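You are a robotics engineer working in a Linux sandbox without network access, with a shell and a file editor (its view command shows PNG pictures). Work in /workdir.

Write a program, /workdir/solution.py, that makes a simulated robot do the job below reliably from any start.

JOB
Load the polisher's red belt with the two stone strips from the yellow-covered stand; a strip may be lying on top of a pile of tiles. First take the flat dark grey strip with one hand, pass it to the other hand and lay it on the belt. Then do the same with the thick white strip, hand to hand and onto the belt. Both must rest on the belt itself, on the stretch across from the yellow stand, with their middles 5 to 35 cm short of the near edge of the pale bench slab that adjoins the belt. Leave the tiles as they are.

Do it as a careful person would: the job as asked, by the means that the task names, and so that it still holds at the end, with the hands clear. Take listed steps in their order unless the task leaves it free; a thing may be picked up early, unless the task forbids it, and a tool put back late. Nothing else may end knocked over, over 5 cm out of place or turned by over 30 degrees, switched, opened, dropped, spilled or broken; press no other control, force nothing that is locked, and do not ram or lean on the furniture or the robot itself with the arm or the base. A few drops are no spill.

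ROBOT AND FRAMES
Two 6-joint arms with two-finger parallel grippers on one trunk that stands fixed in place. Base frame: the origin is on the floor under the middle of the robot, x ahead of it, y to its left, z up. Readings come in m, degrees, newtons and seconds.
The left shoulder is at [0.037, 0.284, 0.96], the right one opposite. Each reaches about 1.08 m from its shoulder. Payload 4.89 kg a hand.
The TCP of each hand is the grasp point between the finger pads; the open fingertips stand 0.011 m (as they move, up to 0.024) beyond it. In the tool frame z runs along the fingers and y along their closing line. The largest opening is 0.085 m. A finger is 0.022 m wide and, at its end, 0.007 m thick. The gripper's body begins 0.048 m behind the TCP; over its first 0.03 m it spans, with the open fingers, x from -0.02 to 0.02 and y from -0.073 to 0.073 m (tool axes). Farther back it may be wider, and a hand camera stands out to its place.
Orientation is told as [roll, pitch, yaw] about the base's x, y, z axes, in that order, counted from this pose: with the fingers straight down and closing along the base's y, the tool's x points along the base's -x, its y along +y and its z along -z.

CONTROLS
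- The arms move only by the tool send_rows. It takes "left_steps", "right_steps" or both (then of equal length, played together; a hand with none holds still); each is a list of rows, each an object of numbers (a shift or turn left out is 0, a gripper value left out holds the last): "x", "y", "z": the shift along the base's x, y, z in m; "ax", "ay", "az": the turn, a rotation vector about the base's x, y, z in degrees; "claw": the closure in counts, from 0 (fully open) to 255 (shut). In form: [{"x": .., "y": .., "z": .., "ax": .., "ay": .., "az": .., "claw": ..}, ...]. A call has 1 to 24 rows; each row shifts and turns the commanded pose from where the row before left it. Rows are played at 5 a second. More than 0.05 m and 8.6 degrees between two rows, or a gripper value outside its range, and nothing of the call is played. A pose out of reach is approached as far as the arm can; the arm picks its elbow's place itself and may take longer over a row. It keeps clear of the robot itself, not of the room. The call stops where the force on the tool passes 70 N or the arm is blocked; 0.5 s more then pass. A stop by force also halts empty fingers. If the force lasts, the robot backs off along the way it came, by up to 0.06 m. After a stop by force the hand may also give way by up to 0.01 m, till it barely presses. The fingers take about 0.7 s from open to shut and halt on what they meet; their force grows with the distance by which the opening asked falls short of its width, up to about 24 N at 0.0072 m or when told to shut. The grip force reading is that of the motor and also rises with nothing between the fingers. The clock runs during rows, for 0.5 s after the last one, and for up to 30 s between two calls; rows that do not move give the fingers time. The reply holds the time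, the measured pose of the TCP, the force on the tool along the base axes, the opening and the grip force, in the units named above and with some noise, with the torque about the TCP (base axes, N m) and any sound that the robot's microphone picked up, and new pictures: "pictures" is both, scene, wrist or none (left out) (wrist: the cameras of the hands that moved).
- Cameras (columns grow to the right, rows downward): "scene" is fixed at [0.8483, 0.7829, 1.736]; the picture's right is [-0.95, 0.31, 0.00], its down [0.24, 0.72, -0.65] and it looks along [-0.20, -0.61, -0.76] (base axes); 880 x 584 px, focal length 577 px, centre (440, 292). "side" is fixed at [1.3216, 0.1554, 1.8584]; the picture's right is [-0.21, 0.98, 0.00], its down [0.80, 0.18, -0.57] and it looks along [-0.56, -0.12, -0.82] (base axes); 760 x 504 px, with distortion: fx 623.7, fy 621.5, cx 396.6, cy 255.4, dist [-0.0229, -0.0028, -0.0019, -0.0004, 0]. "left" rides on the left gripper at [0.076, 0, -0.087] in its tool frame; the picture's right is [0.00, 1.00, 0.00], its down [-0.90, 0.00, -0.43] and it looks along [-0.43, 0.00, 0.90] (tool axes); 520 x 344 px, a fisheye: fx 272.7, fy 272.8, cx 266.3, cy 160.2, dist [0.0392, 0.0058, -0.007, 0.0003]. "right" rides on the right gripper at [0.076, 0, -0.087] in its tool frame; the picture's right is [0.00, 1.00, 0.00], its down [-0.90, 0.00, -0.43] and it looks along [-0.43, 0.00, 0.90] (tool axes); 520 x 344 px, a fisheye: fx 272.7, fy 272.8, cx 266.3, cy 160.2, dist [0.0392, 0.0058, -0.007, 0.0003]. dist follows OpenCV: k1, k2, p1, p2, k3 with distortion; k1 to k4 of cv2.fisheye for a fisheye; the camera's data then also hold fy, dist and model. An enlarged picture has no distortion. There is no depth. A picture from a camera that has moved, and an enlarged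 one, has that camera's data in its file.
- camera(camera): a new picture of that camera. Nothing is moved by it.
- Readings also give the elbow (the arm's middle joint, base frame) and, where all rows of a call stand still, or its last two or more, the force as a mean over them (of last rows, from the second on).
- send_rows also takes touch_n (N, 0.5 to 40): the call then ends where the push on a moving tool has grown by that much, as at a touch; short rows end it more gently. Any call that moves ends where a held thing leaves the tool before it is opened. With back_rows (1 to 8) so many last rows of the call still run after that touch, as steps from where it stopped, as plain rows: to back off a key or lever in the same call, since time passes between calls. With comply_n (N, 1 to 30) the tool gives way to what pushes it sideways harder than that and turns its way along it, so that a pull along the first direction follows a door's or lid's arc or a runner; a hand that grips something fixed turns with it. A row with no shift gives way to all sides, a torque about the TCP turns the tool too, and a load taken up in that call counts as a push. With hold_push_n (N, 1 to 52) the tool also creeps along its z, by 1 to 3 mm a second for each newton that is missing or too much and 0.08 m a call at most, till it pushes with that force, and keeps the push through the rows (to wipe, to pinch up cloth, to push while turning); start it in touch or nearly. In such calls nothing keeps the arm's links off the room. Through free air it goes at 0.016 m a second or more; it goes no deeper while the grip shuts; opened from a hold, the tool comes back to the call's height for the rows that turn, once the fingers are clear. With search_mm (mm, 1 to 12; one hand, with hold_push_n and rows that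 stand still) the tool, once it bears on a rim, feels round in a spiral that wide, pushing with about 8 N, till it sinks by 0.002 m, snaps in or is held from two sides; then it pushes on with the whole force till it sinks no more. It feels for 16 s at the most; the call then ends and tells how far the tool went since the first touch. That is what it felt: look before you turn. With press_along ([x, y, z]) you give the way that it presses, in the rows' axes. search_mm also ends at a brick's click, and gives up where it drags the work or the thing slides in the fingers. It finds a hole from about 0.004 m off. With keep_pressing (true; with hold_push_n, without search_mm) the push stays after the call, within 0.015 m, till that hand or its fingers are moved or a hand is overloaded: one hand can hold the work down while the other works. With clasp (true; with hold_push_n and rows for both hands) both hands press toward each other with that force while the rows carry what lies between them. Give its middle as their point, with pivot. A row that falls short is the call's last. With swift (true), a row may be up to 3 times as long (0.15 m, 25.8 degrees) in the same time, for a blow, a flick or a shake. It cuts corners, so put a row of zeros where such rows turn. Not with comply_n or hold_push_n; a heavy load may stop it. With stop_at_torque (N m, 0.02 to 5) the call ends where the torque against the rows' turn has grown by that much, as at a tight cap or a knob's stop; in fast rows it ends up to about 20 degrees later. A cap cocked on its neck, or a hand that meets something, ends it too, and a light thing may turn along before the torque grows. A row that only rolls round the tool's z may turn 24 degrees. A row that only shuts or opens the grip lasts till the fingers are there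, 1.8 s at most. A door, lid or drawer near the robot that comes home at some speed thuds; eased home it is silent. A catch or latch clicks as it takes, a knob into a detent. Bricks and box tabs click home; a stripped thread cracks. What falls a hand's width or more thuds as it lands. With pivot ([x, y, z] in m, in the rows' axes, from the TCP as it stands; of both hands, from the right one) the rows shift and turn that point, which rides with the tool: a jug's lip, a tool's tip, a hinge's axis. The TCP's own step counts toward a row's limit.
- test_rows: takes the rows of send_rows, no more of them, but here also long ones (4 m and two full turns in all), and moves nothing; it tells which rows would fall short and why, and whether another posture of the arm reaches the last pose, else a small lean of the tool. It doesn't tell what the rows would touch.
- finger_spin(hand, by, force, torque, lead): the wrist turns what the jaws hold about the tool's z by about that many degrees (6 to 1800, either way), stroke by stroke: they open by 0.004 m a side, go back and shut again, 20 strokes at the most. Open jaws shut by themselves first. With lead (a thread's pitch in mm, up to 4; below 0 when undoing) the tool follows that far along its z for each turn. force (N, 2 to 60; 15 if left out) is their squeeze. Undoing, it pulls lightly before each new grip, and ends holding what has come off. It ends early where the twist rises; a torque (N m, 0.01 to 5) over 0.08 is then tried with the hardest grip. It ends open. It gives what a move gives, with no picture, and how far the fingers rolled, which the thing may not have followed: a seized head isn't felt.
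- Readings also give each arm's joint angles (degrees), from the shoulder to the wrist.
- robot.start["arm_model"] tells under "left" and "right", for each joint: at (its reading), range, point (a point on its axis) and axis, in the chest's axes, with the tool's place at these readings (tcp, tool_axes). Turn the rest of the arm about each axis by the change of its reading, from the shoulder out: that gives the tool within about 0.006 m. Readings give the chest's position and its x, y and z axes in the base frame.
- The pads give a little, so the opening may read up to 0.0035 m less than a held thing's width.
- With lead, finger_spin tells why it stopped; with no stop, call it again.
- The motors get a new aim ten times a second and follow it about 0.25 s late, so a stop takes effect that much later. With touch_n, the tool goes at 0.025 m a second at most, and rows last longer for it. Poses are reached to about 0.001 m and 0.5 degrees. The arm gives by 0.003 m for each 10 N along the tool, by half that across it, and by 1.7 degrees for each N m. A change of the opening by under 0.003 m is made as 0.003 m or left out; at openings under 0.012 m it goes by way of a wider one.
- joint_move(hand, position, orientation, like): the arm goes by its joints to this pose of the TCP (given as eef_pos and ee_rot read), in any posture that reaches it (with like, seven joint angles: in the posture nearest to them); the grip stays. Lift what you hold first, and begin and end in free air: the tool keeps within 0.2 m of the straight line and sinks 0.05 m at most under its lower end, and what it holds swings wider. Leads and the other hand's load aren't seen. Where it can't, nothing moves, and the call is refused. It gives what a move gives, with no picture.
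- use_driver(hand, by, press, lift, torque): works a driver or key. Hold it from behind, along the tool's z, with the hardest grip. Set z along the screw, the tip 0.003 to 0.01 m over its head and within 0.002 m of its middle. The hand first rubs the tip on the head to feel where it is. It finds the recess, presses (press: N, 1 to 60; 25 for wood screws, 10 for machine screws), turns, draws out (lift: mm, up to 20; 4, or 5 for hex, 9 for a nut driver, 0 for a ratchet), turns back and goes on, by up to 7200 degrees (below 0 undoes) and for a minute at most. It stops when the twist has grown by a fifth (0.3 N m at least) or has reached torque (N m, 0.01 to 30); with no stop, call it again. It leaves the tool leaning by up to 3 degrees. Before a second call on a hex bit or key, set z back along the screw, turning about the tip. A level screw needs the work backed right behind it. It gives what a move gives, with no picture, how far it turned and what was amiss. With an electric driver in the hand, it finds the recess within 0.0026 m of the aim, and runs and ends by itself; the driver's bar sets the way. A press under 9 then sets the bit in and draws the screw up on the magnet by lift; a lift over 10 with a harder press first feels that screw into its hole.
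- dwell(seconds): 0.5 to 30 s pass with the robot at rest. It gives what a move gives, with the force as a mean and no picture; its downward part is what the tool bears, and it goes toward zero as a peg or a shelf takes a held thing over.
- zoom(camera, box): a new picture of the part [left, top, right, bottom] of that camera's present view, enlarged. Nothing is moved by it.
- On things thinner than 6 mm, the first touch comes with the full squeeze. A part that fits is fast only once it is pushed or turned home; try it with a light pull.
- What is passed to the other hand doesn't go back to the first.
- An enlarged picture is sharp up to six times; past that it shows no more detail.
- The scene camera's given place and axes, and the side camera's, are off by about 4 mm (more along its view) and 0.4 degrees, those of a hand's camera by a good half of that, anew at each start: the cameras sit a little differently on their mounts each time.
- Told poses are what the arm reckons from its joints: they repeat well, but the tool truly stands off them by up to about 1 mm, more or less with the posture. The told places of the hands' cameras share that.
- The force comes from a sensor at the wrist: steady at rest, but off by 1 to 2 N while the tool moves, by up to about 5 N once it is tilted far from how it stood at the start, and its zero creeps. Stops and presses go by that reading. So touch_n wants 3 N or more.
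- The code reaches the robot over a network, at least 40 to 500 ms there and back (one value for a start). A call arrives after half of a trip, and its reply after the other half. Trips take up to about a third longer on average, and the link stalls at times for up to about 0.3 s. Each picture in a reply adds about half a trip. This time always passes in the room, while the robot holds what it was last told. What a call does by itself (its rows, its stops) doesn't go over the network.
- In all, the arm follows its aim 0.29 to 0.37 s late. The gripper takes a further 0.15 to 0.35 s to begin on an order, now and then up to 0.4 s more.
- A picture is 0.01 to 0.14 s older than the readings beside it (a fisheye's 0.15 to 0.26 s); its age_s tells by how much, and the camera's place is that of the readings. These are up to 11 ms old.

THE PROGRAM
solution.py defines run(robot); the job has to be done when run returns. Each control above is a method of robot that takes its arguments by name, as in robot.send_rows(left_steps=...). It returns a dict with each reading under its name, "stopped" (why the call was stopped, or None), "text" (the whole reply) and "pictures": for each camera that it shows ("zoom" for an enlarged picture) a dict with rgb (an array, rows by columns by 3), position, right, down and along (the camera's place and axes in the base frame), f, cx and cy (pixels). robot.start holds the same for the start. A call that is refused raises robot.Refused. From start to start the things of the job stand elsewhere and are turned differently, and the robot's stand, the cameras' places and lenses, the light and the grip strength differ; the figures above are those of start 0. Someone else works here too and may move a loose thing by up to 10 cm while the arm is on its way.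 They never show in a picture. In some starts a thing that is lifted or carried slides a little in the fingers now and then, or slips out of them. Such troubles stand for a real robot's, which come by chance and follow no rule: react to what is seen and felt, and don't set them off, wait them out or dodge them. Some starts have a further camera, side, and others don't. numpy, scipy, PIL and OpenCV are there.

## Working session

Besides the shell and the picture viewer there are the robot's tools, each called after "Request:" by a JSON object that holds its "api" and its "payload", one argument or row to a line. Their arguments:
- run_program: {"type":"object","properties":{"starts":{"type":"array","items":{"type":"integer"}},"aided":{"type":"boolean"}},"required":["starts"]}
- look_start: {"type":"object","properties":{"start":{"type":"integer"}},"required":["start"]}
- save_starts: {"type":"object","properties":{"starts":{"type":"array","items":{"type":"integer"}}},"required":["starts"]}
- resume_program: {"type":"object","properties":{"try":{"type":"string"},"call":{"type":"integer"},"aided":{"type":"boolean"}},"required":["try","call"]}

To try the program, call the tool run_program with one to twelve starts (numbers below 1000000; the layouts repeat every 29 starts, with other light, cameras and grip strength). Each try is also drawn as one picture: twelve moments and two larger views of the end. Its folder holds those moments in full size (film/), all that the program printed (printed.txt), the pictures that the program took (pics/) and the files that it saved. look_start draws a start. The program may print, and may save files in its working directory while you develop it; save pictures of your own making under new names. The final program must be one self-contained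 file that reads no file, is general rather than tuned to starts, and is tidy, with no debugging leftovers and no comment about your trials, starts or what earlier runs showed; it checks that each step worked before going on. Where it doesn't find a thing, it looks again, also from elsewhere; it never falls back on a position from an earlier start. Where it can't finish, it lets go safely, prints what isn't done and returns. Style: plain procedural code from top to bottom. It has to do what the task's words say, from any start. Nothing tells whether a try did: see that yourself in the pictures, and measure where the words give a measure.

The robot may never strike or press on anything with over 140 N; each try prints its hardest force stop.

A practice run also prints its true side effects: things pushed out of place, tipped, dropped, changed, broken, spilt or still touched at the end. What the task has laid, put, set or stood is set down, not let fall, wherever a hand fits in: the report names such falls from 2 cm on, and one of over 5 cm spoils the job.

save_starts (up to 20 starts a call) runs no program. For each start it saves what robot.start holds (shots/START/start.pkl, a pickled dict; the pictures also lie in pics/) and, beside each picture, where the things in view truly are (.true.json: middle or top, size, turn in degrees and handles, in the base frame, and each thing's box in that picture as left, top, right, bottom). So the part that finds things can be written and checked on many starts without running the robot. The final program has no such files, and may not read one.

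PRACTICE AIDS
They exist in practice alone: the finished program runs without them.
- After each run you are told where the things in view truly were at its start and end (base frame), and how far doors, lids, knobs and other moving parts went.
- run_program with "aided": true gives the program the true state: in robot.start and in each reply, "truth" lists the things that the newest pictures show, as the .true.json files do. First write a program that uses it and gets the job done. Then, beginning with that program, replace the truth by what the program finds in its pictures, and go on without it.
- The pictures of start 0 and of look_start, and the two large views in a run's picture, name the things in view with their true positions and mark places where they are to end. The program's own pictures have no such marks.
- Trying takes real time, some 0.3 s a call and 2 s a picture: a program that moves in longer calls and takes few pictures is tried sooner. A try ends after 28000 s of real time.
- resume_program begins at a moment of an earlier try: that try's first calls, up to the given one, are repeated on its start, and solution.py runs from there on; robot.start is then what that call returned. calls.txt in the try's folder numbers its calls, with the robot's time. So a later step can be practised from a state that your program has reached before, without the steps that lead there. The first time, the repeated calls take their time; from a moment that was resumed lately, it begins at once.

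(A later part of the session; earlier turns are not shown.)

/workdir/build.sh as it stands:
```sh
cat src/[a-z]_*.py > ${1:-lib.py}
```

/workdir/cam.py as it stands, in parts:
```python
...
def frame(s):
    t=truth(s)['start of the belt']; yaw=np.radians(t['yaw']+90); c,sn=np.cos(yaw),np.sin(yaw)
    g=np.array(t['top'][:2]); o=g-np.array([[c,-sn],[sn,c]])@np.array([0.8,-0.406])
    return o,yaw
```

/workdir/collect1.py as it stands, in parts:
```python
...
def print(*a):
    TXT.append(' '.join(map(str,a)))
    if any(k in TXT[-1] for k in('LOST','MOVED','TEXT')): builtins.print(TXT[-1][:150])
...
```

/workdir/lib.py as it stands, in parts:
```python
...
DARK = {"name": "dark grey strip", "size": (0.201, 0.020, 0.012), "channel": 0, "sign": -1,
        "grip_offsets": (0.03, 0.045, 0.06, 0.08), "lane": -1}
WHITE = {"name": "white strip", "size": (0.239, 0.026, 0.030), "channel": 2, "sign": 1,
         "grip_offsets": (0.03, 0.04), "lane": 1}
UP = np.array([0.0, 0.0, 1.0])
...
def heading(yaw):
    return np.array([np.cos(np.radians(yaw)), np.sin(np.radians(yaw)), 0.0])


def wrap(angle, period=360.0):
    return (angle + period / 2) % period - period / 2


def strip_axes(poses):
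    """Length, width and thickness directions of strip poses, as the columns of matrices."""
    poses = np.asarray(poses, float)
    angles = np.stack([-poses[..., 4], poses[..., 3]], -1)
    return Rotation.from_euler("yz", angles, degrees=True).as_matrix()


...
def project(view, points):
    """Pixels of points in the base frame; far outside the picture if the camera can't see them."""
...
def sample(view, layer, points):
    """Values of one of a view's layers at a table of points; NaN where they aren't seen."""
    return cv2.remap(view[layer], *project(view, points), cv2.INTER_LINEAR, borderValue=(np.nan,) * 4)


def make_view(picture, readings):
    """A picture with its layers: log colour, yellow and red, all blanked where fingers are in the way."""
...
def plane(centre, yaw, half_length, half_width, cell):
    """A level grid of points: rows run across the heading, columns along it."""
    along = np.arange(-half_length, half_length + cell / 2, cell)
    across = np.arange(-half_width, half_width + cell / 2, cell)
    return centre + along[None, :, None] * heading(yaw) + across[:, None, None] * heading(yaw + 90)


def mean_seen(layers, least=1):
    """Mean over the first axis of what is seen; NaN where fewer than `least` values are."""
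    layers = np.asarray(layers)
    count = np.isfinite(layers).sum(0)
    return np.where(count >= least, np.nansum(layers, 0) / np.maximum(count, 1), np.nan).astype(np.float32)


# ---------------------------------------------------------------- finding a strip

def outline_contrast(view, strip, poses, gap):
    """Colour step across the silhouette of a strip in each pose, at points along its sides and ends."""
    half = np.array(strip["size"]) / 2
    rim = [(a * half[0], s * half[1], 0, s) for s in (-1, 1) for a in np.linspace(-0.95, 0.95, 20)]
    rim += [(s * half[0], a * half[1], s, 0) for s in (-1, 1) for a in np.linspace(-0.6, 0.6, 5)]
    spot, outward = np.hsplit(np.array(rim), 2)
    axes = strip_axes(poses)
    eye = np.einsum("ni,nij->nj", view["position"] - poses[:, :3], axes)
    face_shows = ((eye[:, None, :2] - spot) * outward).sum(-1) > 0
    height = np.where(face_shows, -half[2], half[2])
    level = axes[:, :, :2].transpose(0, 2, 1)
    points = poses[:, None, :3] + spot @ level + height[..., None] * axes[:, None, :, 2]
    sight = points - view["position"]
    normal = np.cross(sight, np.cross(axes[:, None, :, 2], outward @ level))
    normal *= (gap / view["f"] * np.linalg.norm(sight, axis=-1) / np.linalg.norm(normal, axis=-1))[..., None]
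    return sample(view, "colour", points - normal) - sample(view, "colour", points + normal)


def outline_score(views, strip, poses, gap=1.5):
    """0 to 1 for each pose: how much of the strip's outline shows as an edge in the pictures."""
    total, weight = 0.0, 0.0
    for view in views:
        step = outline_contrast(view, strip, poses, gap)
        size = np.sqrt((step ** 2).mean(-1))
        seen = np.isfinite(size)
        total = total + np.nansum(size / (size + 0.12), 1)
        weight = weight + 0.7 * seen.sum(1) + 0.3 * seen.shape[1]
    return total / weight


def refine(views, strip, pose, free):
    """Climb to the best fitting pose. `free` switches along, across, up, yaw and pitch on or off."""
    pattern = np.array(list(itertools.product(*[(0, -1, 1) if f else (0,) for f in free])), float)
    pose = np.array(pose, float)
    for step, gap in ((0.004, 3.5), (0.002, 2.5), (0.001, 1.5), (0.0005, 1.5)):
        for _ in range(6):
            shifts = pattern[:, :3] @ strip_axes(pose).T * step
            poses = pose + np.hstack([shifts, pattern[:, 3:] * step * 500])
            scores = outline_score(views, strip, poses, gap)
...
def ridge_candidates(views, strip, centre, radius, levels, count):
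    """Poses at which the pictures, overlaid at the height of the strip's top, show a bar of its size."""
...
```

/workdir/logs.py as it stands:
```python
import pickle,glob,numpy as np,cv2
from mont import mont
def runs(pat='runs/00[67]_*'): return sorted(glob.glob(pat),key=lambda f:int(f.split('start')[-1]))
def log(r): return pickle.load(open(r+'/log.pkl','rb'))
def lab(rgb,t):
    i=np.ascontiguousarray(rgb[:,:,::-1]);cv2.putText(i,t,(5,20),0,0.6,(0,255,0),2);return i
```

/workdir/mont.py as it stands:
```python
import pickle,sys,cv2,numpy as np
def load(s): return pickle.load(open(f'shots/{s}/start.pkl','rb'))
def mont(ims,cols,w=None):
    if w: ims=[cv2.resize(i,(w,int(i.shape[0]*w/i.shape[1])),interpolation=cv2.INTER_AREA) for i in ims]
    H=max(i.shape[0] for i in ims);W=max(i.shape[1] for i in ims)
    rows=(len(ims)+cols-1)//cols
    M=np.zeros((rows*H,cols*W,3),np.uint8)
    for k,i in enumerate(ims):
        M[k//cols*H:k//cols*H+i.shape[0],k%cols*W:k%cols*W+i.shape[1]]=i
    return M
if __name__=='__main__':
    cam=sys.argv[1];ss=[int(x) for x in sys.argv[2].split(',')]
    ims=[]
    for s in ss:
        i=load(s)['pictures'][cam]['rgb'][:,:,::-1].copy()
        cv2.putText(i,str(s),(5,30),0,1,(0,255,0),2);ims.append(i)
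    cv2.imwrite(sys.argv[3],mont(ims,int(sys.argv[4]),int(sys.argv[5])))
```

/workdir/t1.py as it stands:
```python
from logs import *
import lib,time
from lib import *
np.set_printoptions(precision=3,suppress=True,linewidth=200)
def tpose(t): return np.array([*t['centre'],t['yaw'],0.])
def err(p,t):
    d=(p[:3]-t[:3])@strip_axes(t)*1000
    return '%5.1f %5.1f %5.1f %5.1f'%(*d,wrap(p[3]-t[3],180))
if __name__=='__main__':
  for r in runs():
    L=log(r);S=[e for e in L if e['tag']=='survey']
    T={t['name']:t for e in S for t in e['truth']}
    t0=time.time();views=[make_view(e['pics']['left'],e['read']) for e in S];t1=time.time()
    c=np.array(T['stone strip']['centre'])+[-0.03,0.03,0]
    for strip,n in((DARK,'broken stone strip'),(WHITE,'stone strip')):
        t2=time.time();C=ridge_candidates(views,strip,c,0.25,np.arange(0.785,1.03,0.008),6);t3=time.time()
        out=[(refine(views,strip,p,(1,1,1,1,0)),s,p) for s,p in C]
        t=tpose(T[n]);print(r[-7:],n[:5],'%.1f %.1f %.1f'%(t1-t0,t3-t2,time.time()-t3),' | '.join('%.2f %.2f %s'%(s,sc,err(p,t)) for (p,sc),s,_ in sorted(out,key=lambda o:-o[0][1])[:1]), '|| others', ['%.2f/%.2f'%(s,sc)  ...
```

View /workdir/v/m1.png

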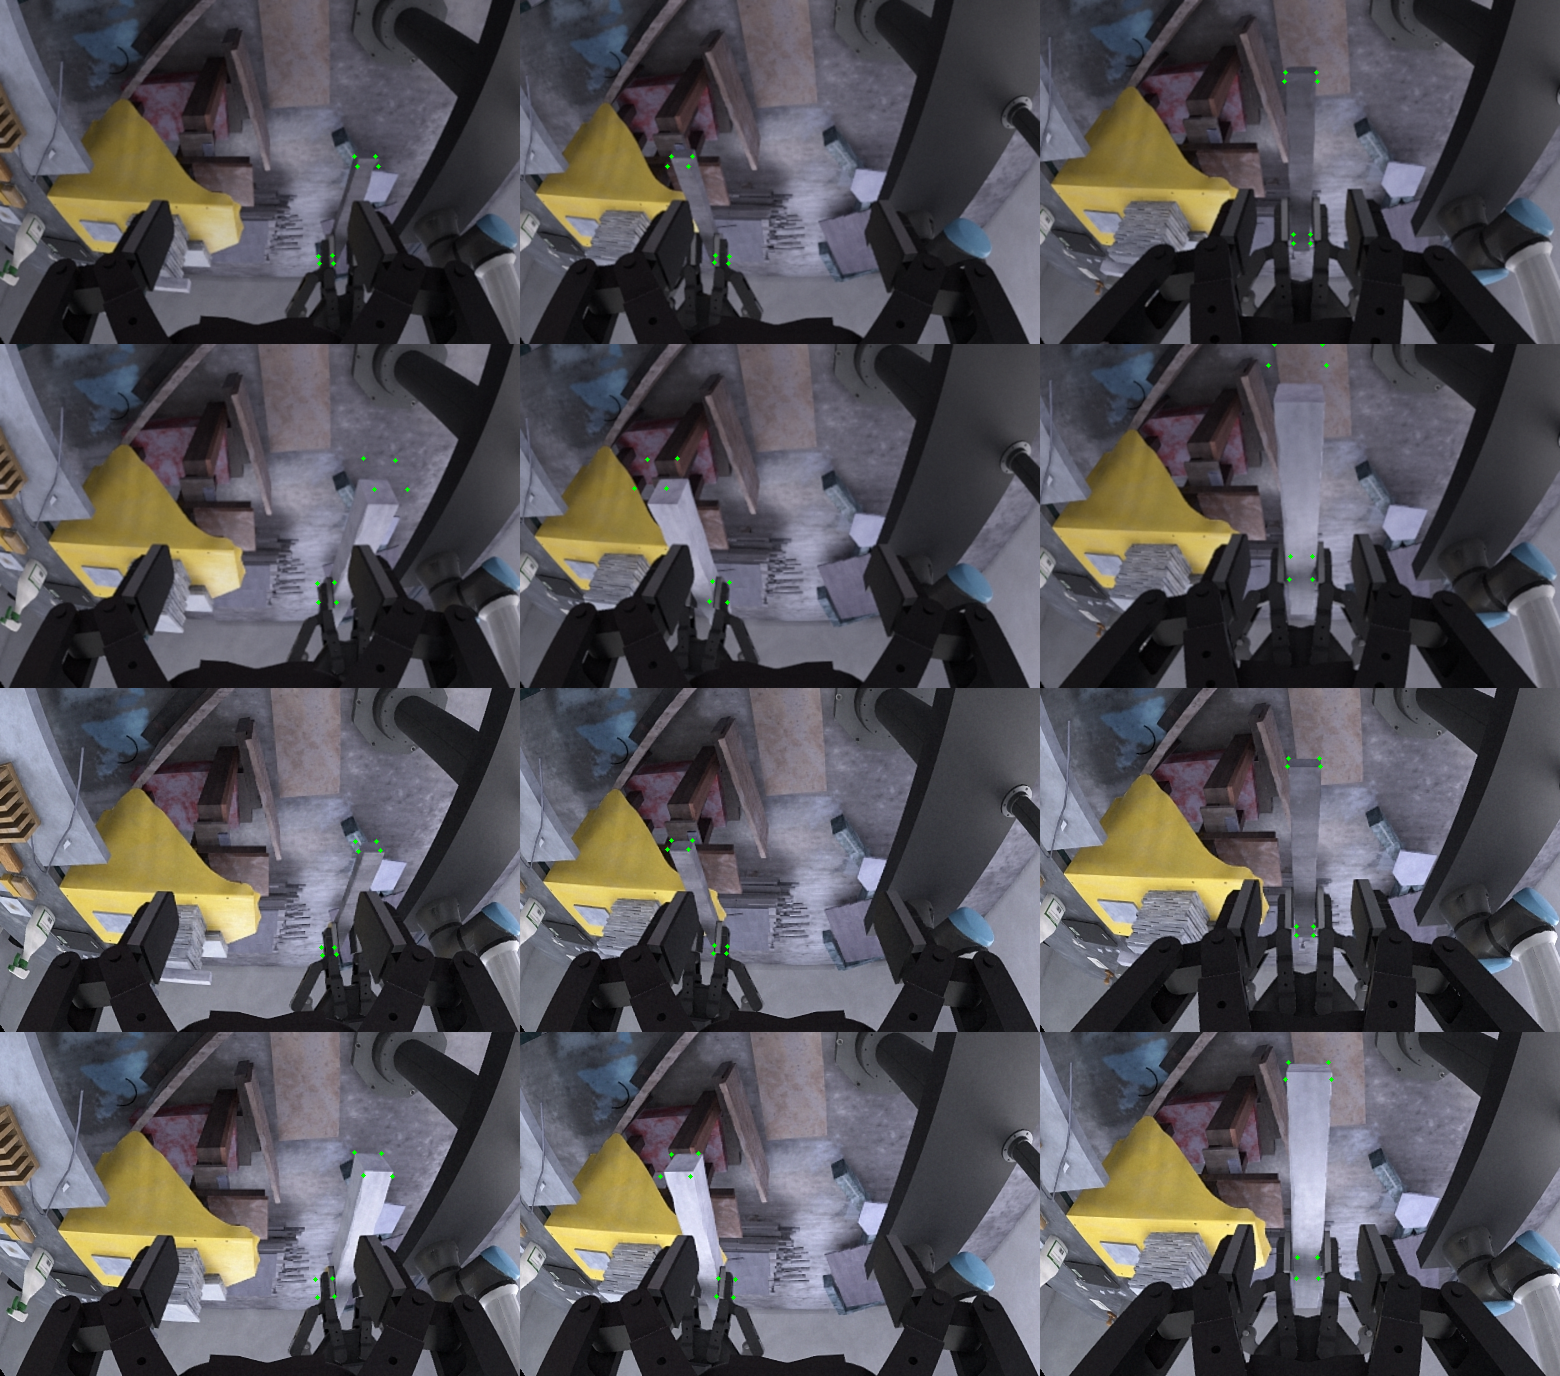

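```bash
cd /workdir; cat > t5.py <<'E'
from logs import *
from lib import *
from t1 import tpose,err
import time
np.set_printoptions(precision=3,suppress=True,linewidth=200)
ims=[]
for r in runs():
    L=log(r);i=[k for k,e in enumerate(L) if e['tag']=='survey2'][0]
    for part,(strip,n) in ((L[:i],(DARK,'broken stone strip')),(L[i:],(WHITE,'stone strip'))):
        out=[]
        for tag in ('hover','low'):
            e=[e for e in part if e['tag']==tag][-1]
            t=tpose([t for t in e['truth'] if t['name']==n][0])
            v=[make_view(e['pics']['left'],e['read'])]
            p,s=refine(v,strip,t+[0.003,0.003,0,1,0],(1,1,0,1,0))
            C=ridge_candidates(v,strip,t[:3],0.11,[t[2]-strip['size'][2]/2],8)
            o=[refine(v,strip,q,(1,1,0,1,0)) for _,q in C]
            o=[sc for q,sc in o if abs((q-t)[:3]@heading(t[3]+90))>0.006 or abs(wrap(q[3]-t[3],180))>3]
            out.append('%s %.2f oth %.2f'%(err(p,t),s,max(o+[0])))
            if r[-2:] in('t3','12','13') :
                im=np.ascontiguousarray(v[0]['rgb'][:,:,::-1]);half=np.array(strip['size'])/2
                P=p[:3]+np.array(list(itertools.product((-1,1),repeat=3)))*half@strip_axes(p).T
                for c,rw in zip(*project(v[0],P)): cv2.circle(im,(int(c),int(rw)),2,(0,255,0),-1)
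                ims.append(im)
        print(r[-7:],n[:5],' | '.join(out))
cv2.imwrite('v/m1.png',mont(ims,4,440))
E
python t5.py
```

```text
_start1 broke  -0.4   2.5   0.0   0.2 0.70 oth 0.48 |  -0.4   1.5   0.0   0.5 0.71 oth 0.38
_start1 stone   0.1  -0.1   0.0  -0.2 0.65 oth 0.35 |   9.1   0.0   0.0   0.0 0.56 oth 0.53
_start2 broke  -1.6   2.5   0.0   0.2 0.71 oth 0.42 |   0.4   2.5   0.0   0.5 0.69 oth 0.31
_start2 stone  -0.5   2.4   0.0   0.0 0.67 oth 0.28 |   6.5   2.1   0.0   0.0 0.54 oth 0.57
_start3 broke  -1.7  -2.5   0.0   0.5 0.67 oth 0.51 |  -1.7  -2.9   0.0   0.2 0.66 oth 0.56
_start3 stone   0.7  -2.6   0.0   0.2 0.65 oth 0.55 |  12.3  -3.2   0.0   0.2 0.59 oth 0.38
_start5 broke   5.0  -0.5   0.0   0.2 0.68 oth 0.46 |  -5.0  -1.1   0.0   0.2 0.61 oth 0.46
_start5 stone   1.0   3.4   0.0   0.2 0.65 oth 0.57 |   6.0   3.0   0.0   0.2 0.47 oth 0.56
_start6 broke  -0.4   0.1   0.0  -0.2 0.61 oth 0.59 |   1.1   0.1   0.0  -0.2 0.60 oth 0.56
_start6 stone   0.1   0.4   0.0   0.2 0.62 oth 0.54 |   7.6   0.1   0.0   0.2 0.54 oth 0.51
_start7 broke  -1.1   0.3   0.0   0.0 0.67 oth 0.49 |   2.4   0.9   0.0   0.0 0.66 oth 0.00
_start7 stone  -2.4  -0.5   0.0   0.0 0.65 oth 0.33 |  -3.4  -1.0   0.0  -0.2 0.56 oth 0.55
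_start8 broke   6.2   1.6   0.0   0.2 0.71 oth 0.51 |   4.7   1.6   0.0   0.2 0.71 oth 0.40
_start8 stone   2.1  -2.1   0.0   0.0 0.66 oth 0.28 |  -3.4  -1.6   0.0   0.0 0.59 oth 0.52
_start9 broke  -8.1   0.2   0.0   0.0 0.69 oth 0.51 |  -2.1  -0.7   0.0   0.2 0.60 oth 0.36
_start9 stone   2.6   0.5   0.0  -0.2 0.65 oth 0.51 |   1.6   0.1   0.0  -0.2 0.53 oth 0.42
start10 broke  -9.5  -2.0   0.0  -0.5 0.60 oth 0.40 |  -0.6  -3.1   0.0  -0.5 0.56 oth 0.58
start10 stone  -2.3  -3.0   0.0  -0.5 0.64 oth 0.52 |   6.7  -2.9   0.0  -0.2 0.51 oth 0.47
start11 broke   4.6  -0.1   0.0  -0.8 0.73 oth 0.53 |   4.1  -0.6   0.0  -0.5 0.71 oth 0.45
start11 stone   0.6  -0.5   0.0  -0.2 0.62 oth 0.54 |   2.1   0.2   0.0  -0.2 0.59 oth 0.50
start12 broke   2.6  -0.3   0.0   0.0 0.68 oth 0.45 |  -0.9   0.5   0.0  -0.5 0.71 oth 0.38
start12 stone  -0.4  -0.6   0.0  -0.2 0.65 oth 0.29 |  -4.9  -0.5   0.0   0.0 0.55 oth 0.51
start13 broke   1.8   1.9   0.0   0.5 0.60 oth 0.60 |  -0.2   0.9   0.0   0.2 0.57 oth 0.57
start13 stone  -1.5  -0.6   0.0   0.2 0.67 oth 0.56 |   3.5  -0.5   0.0   0.5 0.59 oth 0.45
start14 broke  -5.4   2.4   0.0  -0.5 0.68 oth 0.46 |  -1.9   2.8   0.0  -0.5 0.58 oth 0.28
start14 stone  -4.0   2.4   0.0   0.0 0.56 oth 0.32 |   3.0   2.0   0.0   0.2 0.44 oth 0.47
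start15 broke   3.7   2.7   0.0  -0.8 0.70 oth 0.48 |   1.7   2.3   0.0  -0.5 0.69 oth 0.44
start15 stone  -2.9  -2.1   0.0  -0.2 0.64 oth 0.32 |   3.6  -2.1   0.0  -0.2 0.50 oth 0.51
start16 broke  -0.3  -1.3   0.0   0.2 0.68 oth 0.54 |   0.7  -1.3   0.0   0.0 0.65 oth 0.48
start16 stone   0.8  -2.1   0.0  -0.5 0.67 oth 0.38 |  -3.3  -2.0   0.0  -0.5 0.55 oth 0.49
start17 broke   1.8   2.4   0.0  -0.5 0.64 oth 0.44 |   1.3   1.7   0.0  -0.5 0.55 oth 0.20
start17 stone  -1.9  -1.6   0.0  -0.2 0.63 oth 0.28 |   3.1  -1.5   0.0   0.0 0.46 oth 0.44
start18 broke   7.5   1.0   0.0   0.2 0.66 oth 0.44 |  -0.9   1.0   0.0   0.2 0.61 oth 0.50
start18 stone   0.6  -1.6   0.0  -0.2 0.64 oth 0.28 |   8.6  -2.1   0.0   0.2 0.47 oth 0.51
start19 broke   2.0   2.6   0.0   0.2 0.69 oth 0.56 |  -2.4   3.1   0.0   0.2 0.63 oth 0.57
start19 stone  -0.5  -4.6   0.0  -0.2 0.65 oth 0.53 |   2.0  -4.5   0.0   0.0 0.53 oth 0.48
```

View /workdir/v/m1.png

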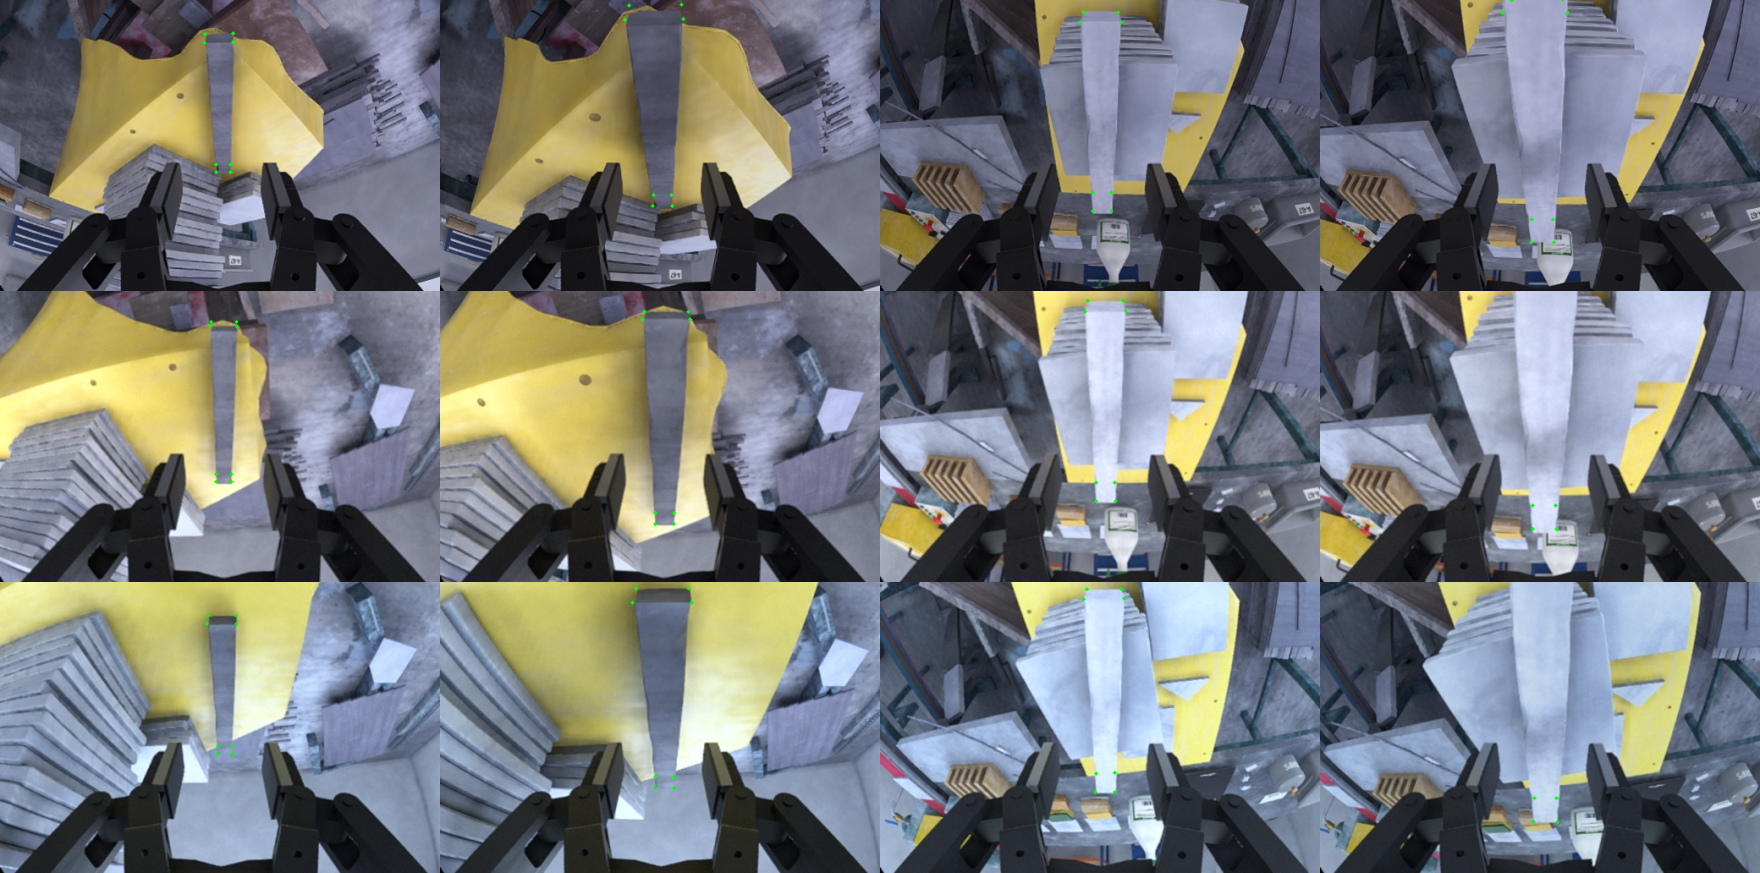

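```bash
cd /workdir; python - <<'E'
s=open('src/b_see.py').read()
i=s.index('# ---------------------------------------------------------------- finding a strip')
s=s[:i]+'''# ---------------------------------------------------------------- finding a strip

def outline_contrast(view, strip, poses, gap):
    """Colour step across the silhouette of a strip in each pose: 20 points on each side, 3 on each end."""
    half = np.array(strip["size"]) / 2
    rim = [(a * half[0], s * half[1], 0, s) for s in (-1, 1) for a in np.linspace(-0.95, 0.95, 20)]
    rim += [(s * half[0], a * half[1], s, 0) for s in (-1, 1) for a in (-0.5, 0, 0.5)]
    spot, outward = np.hsplit(np.array(rim), 2)
    axes = strip_axes(poses)
    flat, upward = axes[:, :, :2].transpose(0, 2, 1), axes[:, None, :, 2]
    eye = np.einsum("nij,nj->ni", flat, view["position"] - poses[:, :3])
    face_shows = ((eye[:, None] - spot) * outward).sum(-1, keepdims=True) > 0
    points = poses[:, None, :3] + spot @ flat + np.where(face_shows, -half[2], half[2]) * upward
    sight = points - view["position"]
    normal = np.cross(sight, np.cross(upward, outward @ flat))
    reach = np.maximum(gap, 1.5 / view["f"] * np.linalg.norm(sight, axis=-1, keepdims=True))
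    normal *= reach / np.linalg.norm(normal, axis=-1, keepdims=True)
    step = sample(view, "colour", points - normal) - sample(view, "colour", points + normal)
    return np.sqrt((step ** 2).mean(-1))


def outline_score(views, strip, poses, gap):
    """0 to 1 for each pose: how well the strip's outline, both of its sides at once, shows in the pictures."""
    total, weight = 0.0, 0.0
    for view in views:
        contrast = outline_contrast(view, strip, poses, gap)
        edge = contrast / (contrast + 0.12)
        marks = np.hstack([np.sqrt(edge[:, :20] * edge[:, 20:40]), edge[:, 40:]])
        total = total + np.nansum(marks, 1)
        weight = weight + 0.7 * np.isfinite(marks).sum(1) + 0.3 * marks.shape[1]
    return total / weight


def best_nearby(views, strip, pose, offsets, gap):
    """The best fit, with its score, among all combinations of offsets along, across, up, in yaw and in pitch."""
    pattern = np.array(list(itertools.product(*offsets)), float)
    poses = pose + np.hstack([pattern[:, :3] @ strip_axes(pose).T, pattern[:, 3:]])
    scores = outline_score(views, strip, poses, gap)
    return poses[np.argmax(scores)], float(scores.max())


def refine(views, strip, pose, free_height):
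    """Climb from a rough pose of a lying strip to the one that fits best."""
    for step, gap in ((0.004, 0.005), (0.002, 0.0035), (0.001, 0.002)):
        steps = np.array([0, -step, step])
        for _ in range(4):
            pose, _ = best_nearby(views, strip, pose, ([0], steps, steps if free_height else [0], steps * 500, [0]), gap)
        pose, score = best_nearby(views, strip, pose, (np.arange(-12, 13) * step, [0], [0], [0], [0]), gap)
    return pose, score


def ridge_candidates(views, strip, area, levels):
    """Poses in an area at which the pictures, overlaid at the height of the strip's top, show a bar of its size."""
    length, width, thickness = strip["size"]
    cell = 0.003
    flank, run = round((width / 2 + 0.006) / cell), round((length - 0.012) / cell) | 1
    centre, radius = cv2.minEnclosingCircle(area)
    radius += length / 2
    found = []
    for level in levels:
        grid = plane(np.array([*centre, level + thickness]), 0, radius, radius, cell)
        layers = [strip["sign"] * sample(view, "colour", grid)[..., strip["channel"]] for view in views]
        overlay = mean_seen(layers)
        layers = [layer - np.nan_to_num(mean_seen((layer - overlay).ravel())) for layer in layers]
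        overlay = mean_seen(layers, least=(len(views) + 1) // 2)
        allowed = cv2.fillConvexPoly(np.zeros_like(overlay), np.int32((area - grid[0, 0, :2]) / cell), 1)
        middle = (len(grid) - 1) / 2
        for yaw in range(0, 180, 3):
            turn = cv2.getRotationMatrix2D((middle, middle), yaw, 1)
            image = cv2.warpAffine(overlay, turn, overlay.shape, borderValue=np.nan)
            inner = np.minimum(np.roll(image, flank - 3, 0), np.roll(image, 3 - flank, 0))
            ridge = inner - np.maximum(np.roll(image, flank, 0), np.roll(image, -flank, 0))
            response = cv2.blur(np.nan_to_num(ridge / (abs(ridge) + 0.1)), (run, 1))
            _, strength, _, (column, row) = cv2.minMaxLoc(response * cv2.warpAffine(allowed, turn, overlay.shape))
            place = grid[0, 0] + radius * np.array([1, 1, 0]) - UP * thickness / 2
            place += cell * ((column - middle) * heading(yaw) + (row - middle) * heading(yaw + 90))
            found.append((strength, np.array([*place, yaw, 0])))
    chosen = []
    for _, pose in sorted(found, key=lambda entry: -entry[0])[:300]:
        if len(chosen) < 10 and not any(same_place(pose, other, 0.012, 8) for other in chosen):
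            chosen.append(pose)
    return chosen


def same_place(pose, other, shift, turn):
    """Whether two strip poses agree; along the strip they may differ three times as much."""
    gap = (pose - other)[:3] @ strip_axes(other) / [3, 1, 1]
    return np.linalg.norm(gap) < shift and abs(wrap(pose[3] - other[3], 180)) < turn
'''
open('src/b_see.py','w').write(s)
E
sh build.sh
cat > t1.py <<'E'
from logs import *
import lib,time,cam
from lib import *
np.set_printoptions(precision=3,suppress=True,linewidth=200)
def tpose(t): return np.array([*t['centre'],t['yaw'],0.])
def err(p,t):
    d=(p[:3]-t[:3])@strip_axes(t)*1000
    return '%5.1f %5.1f %5.1f %5.1f'%(*d,wrap(p[3]-t[3],180))
if __name__=='__main__':
  for r in runs():
    s=int(r.split('start')[-1]);o,yaw=cam.frame(s);yaw=np.degrees(yaw);U=heading(yaw);V=heading(yaw+90);O=np.r_[o,0]
    area=np.float32([(O+u*U+v*V)[:2] for u,v in((0.62,0.29),(1.1,0.29),(1.1,0.64),(0.62,0.64))])
    L=log(r);S=[e for e in L if e['tag']=='survey']
    T={t['name']:t for e in S for t in e['truth']}
    t0=time.time();views=[make_view(e['pics']['left'],e['read']) for e in S];t1=time.time()
    for strip,n in((DARK,'broken stone strip'),(WHITE,'stone strip')):
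        t2=time.time();C=ridge_candidates(views,strip,area,np.arange(0.785,1.03,0.008));t3=time.time()
        out=[refine(views,strip,p,True) for p in C]
        t=tpose(T[n]);print(r[-7:],n[:5],'%.1f %.1f'%(t3-t2,time.time()-t3),' | '.join('%.2f %s'%(sc,err(p,t)) for (p,sc) in sorted(out,key=lambda o:-o[1])[:1]), '|| others', ' '.join('%.2f'%sc for (p,sc) in out if not same_place(p,t,0.016,4)))
E
python t1.py
```

```text
_start1 broke 2.1 0.3 0.66   0.6   0.3   1.0   1.0 || others 0.54 0.33 0.31 0.33 0.31 0.39
_start1 stone 2.3 0.3 0.46  -2.0  -0.0   2.0  -0.5 || others 0.33 0.33 0.30 0.31 0.30 0.32 0.33 0.28
_start2 broke 2.1 0.3 0.64   2.9  -0.2  -4.0   0.0 || others 0.36 0.36 0.33 0.36 0.34 0.32 0.31
_start2 stone 2.3 0.3 0.50   0.0   2.0  -4.0  -0.5 || others 0.37 0.32 0.37 0.33 0.32 0.28
_start3 broke 2.1 0.3 0.65  -1.9  -3.9  -2.0   0.5 || others 0.34 0.34 0.29 0.34 0.34 0.29 0.31
_start3 stone 2.4 0.3 0.52   1.0  -3.0  -1.0  -0.5 || others 0.34 0.30 0.33 0.34
_start5 broke 2.1 0.3 0.64  -1.6   0.5  -5.0   0.0 || others 0.33 0.33 0.33 0.33 0.27 0.35
_start5 stone 2.3 0.3 0.51   0.0   4.0  -7.0   0.0 || others 0.35 0.31 0.23 0.27 0.32 0.33 0.34 0.23
_start6 broke 2.1 0.3 0.67   1.5  -1.4  -1.0   0.0 || others 0.35 0.52 0.34 0.34 0.47 0.37 0.26
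_start6 stone 2.2 0.3 0.46   1.0   1.0  -4.0  -0.5 || others 0.36 0.30 0.28 0.31 0.37 0.30
_start7 broke 2.0 0.3 0.66   0.7  -1.5   0.0   0.5 || others 0.35 0.34 0.34 0.54 0.31 0.38 0.34
_start7 stone 2.2 0.3 0.45  -2.0  -2.0  -3.0  -0.5 || others 0.33 0.33 0.32 0.31 0.31 0.29
_start8 broke 2.0 0.3 0.66   2.8  -4.0   0.0   0.5 || others 0.34 0.33 0.34 0.35 0.35 0.33
_start8 stone 2.2 0.3 0.51  -4.0  -2.1  -1.0  -0.5 || others 0.33 0.33 0.32 0.31
_start9 broke 2.1 0.3 0.70   0.0   2.8  -2.0   0.0 || others 0.35 0.36 0.46 0.35 0.36 0.35
_start9 stone 2.2 0.3 0.48   4.0  -0.0  -7.0   0.0 || others 0.36 0.36 0.29 0.35 0.31 0.31
start10 broke 2.0 0.3 0.61  -3.5   2.5  -4.0  -0.5 || others 0.35 0.34 0.35 0.41 0.39 0.34
start10 stone 2.2 0.3 0.49  -2.0  -4.1  -5.0  -1.0 || others 0.35 0.36 0.41 0.42 0.41 0.34
start11 broke 2.0 0.3 0.66   1.5  -5.7   4.0  -0.5 || others 0.33 0.34 0.33 0.39 0.34 0.37
start11 stone 2.2 0.3 0.48  -5.0  -0.0   2.0   0.0 || others 0.36 0.32 0.31 0.32 0.35 0.32 0.28 0.31
start12 broke 2.0 0.3 0.65   0.5   0.8   1.0  -0.5 || others 0.35 0.32 0.35 0.42 0.33 0.49 0.34
start12 stone 2.2 0.3 0.46  -0.1  -1.9   0.0  -1.0 || others 0.35 0.27 0.34 0.35
start13 broke 2.0 0.3 0.68   0.7   0.7  -1.0   0.0 || others 0.34 0.33 0.33 0.25
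start13 stone 2.1 0.3 0.46  -0.0  -2.0  -2.0  -0.5 || others 0.27 0.31 0.27 0.27 0.28 0.23
start14 broke 1.9 0.3 0.66   2.5   0.6 -11.0   0.0 || others 0.32 0.32 0.29 0.36 0.36 0.30 0.31
start14 stone 2.1 0.3 0.50   0.0   2.7  -8.0   0.0 || others 0.31 0.31 0.37 0.25 0.23 0.31 0.29
start15 broke 1.9 0.3 0.71   3.6  -2.5  -5.0  -0.5 || others 0.33 0.32 0.53 0.30 0.43 0.33 0.37
start15 stone 2.1 0.3 0.49  -4.0  -3.0  -2.0  -0.5 || others 0.35 0.37 0.29 0.32 0.35 0.36 0.34
start16 broke 1.9 0.3 0.68   4.2   1.1  -3.0   0.0 || others 0.52 0.51 0.54 0.39 0.58 0.47
start16 stone 2.1 0.3 0.57   4.1  -4.2  -8.0   0.0 || others 0.54 0.51 0.48 0.35 0.26 0.23 0.38 0.23
start17 broke 1.9 0.3 0.67   2.4  -2.8  -3.0   0.0 || others 0.32 0.54 0.32 0.31 0.33 0.35
start17 stone 2.1 0.3 0.51  -3.0  -2.6  -4.0  -0.5 || others 0.32 0.37 0.32 0.31 0.28
start18 broke 1.8 0.3 0.61   1.0   3.5  -9.0   0.5 || others 0.35 0.35 0.34 0.35 0.32 0.32 0.37
start18 stone 2.0 0.3 0.48   1.9  -2.0 -13.0   0.0 || others 0.35 0.36 0.34 0.38 0.35
start19 broke 1.8 0.2 0.67   5.5   0.4  -6.0   0.0 || others 0.36 0.49 0.34 0.33 0.40 0.31 0.36
start19 stone 2.0 0.2 0.48   2.1  -5.7  -8.0  -1.0 || others 0.36 0.36 0.36 0.35 0.26 0.36 0.36
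```

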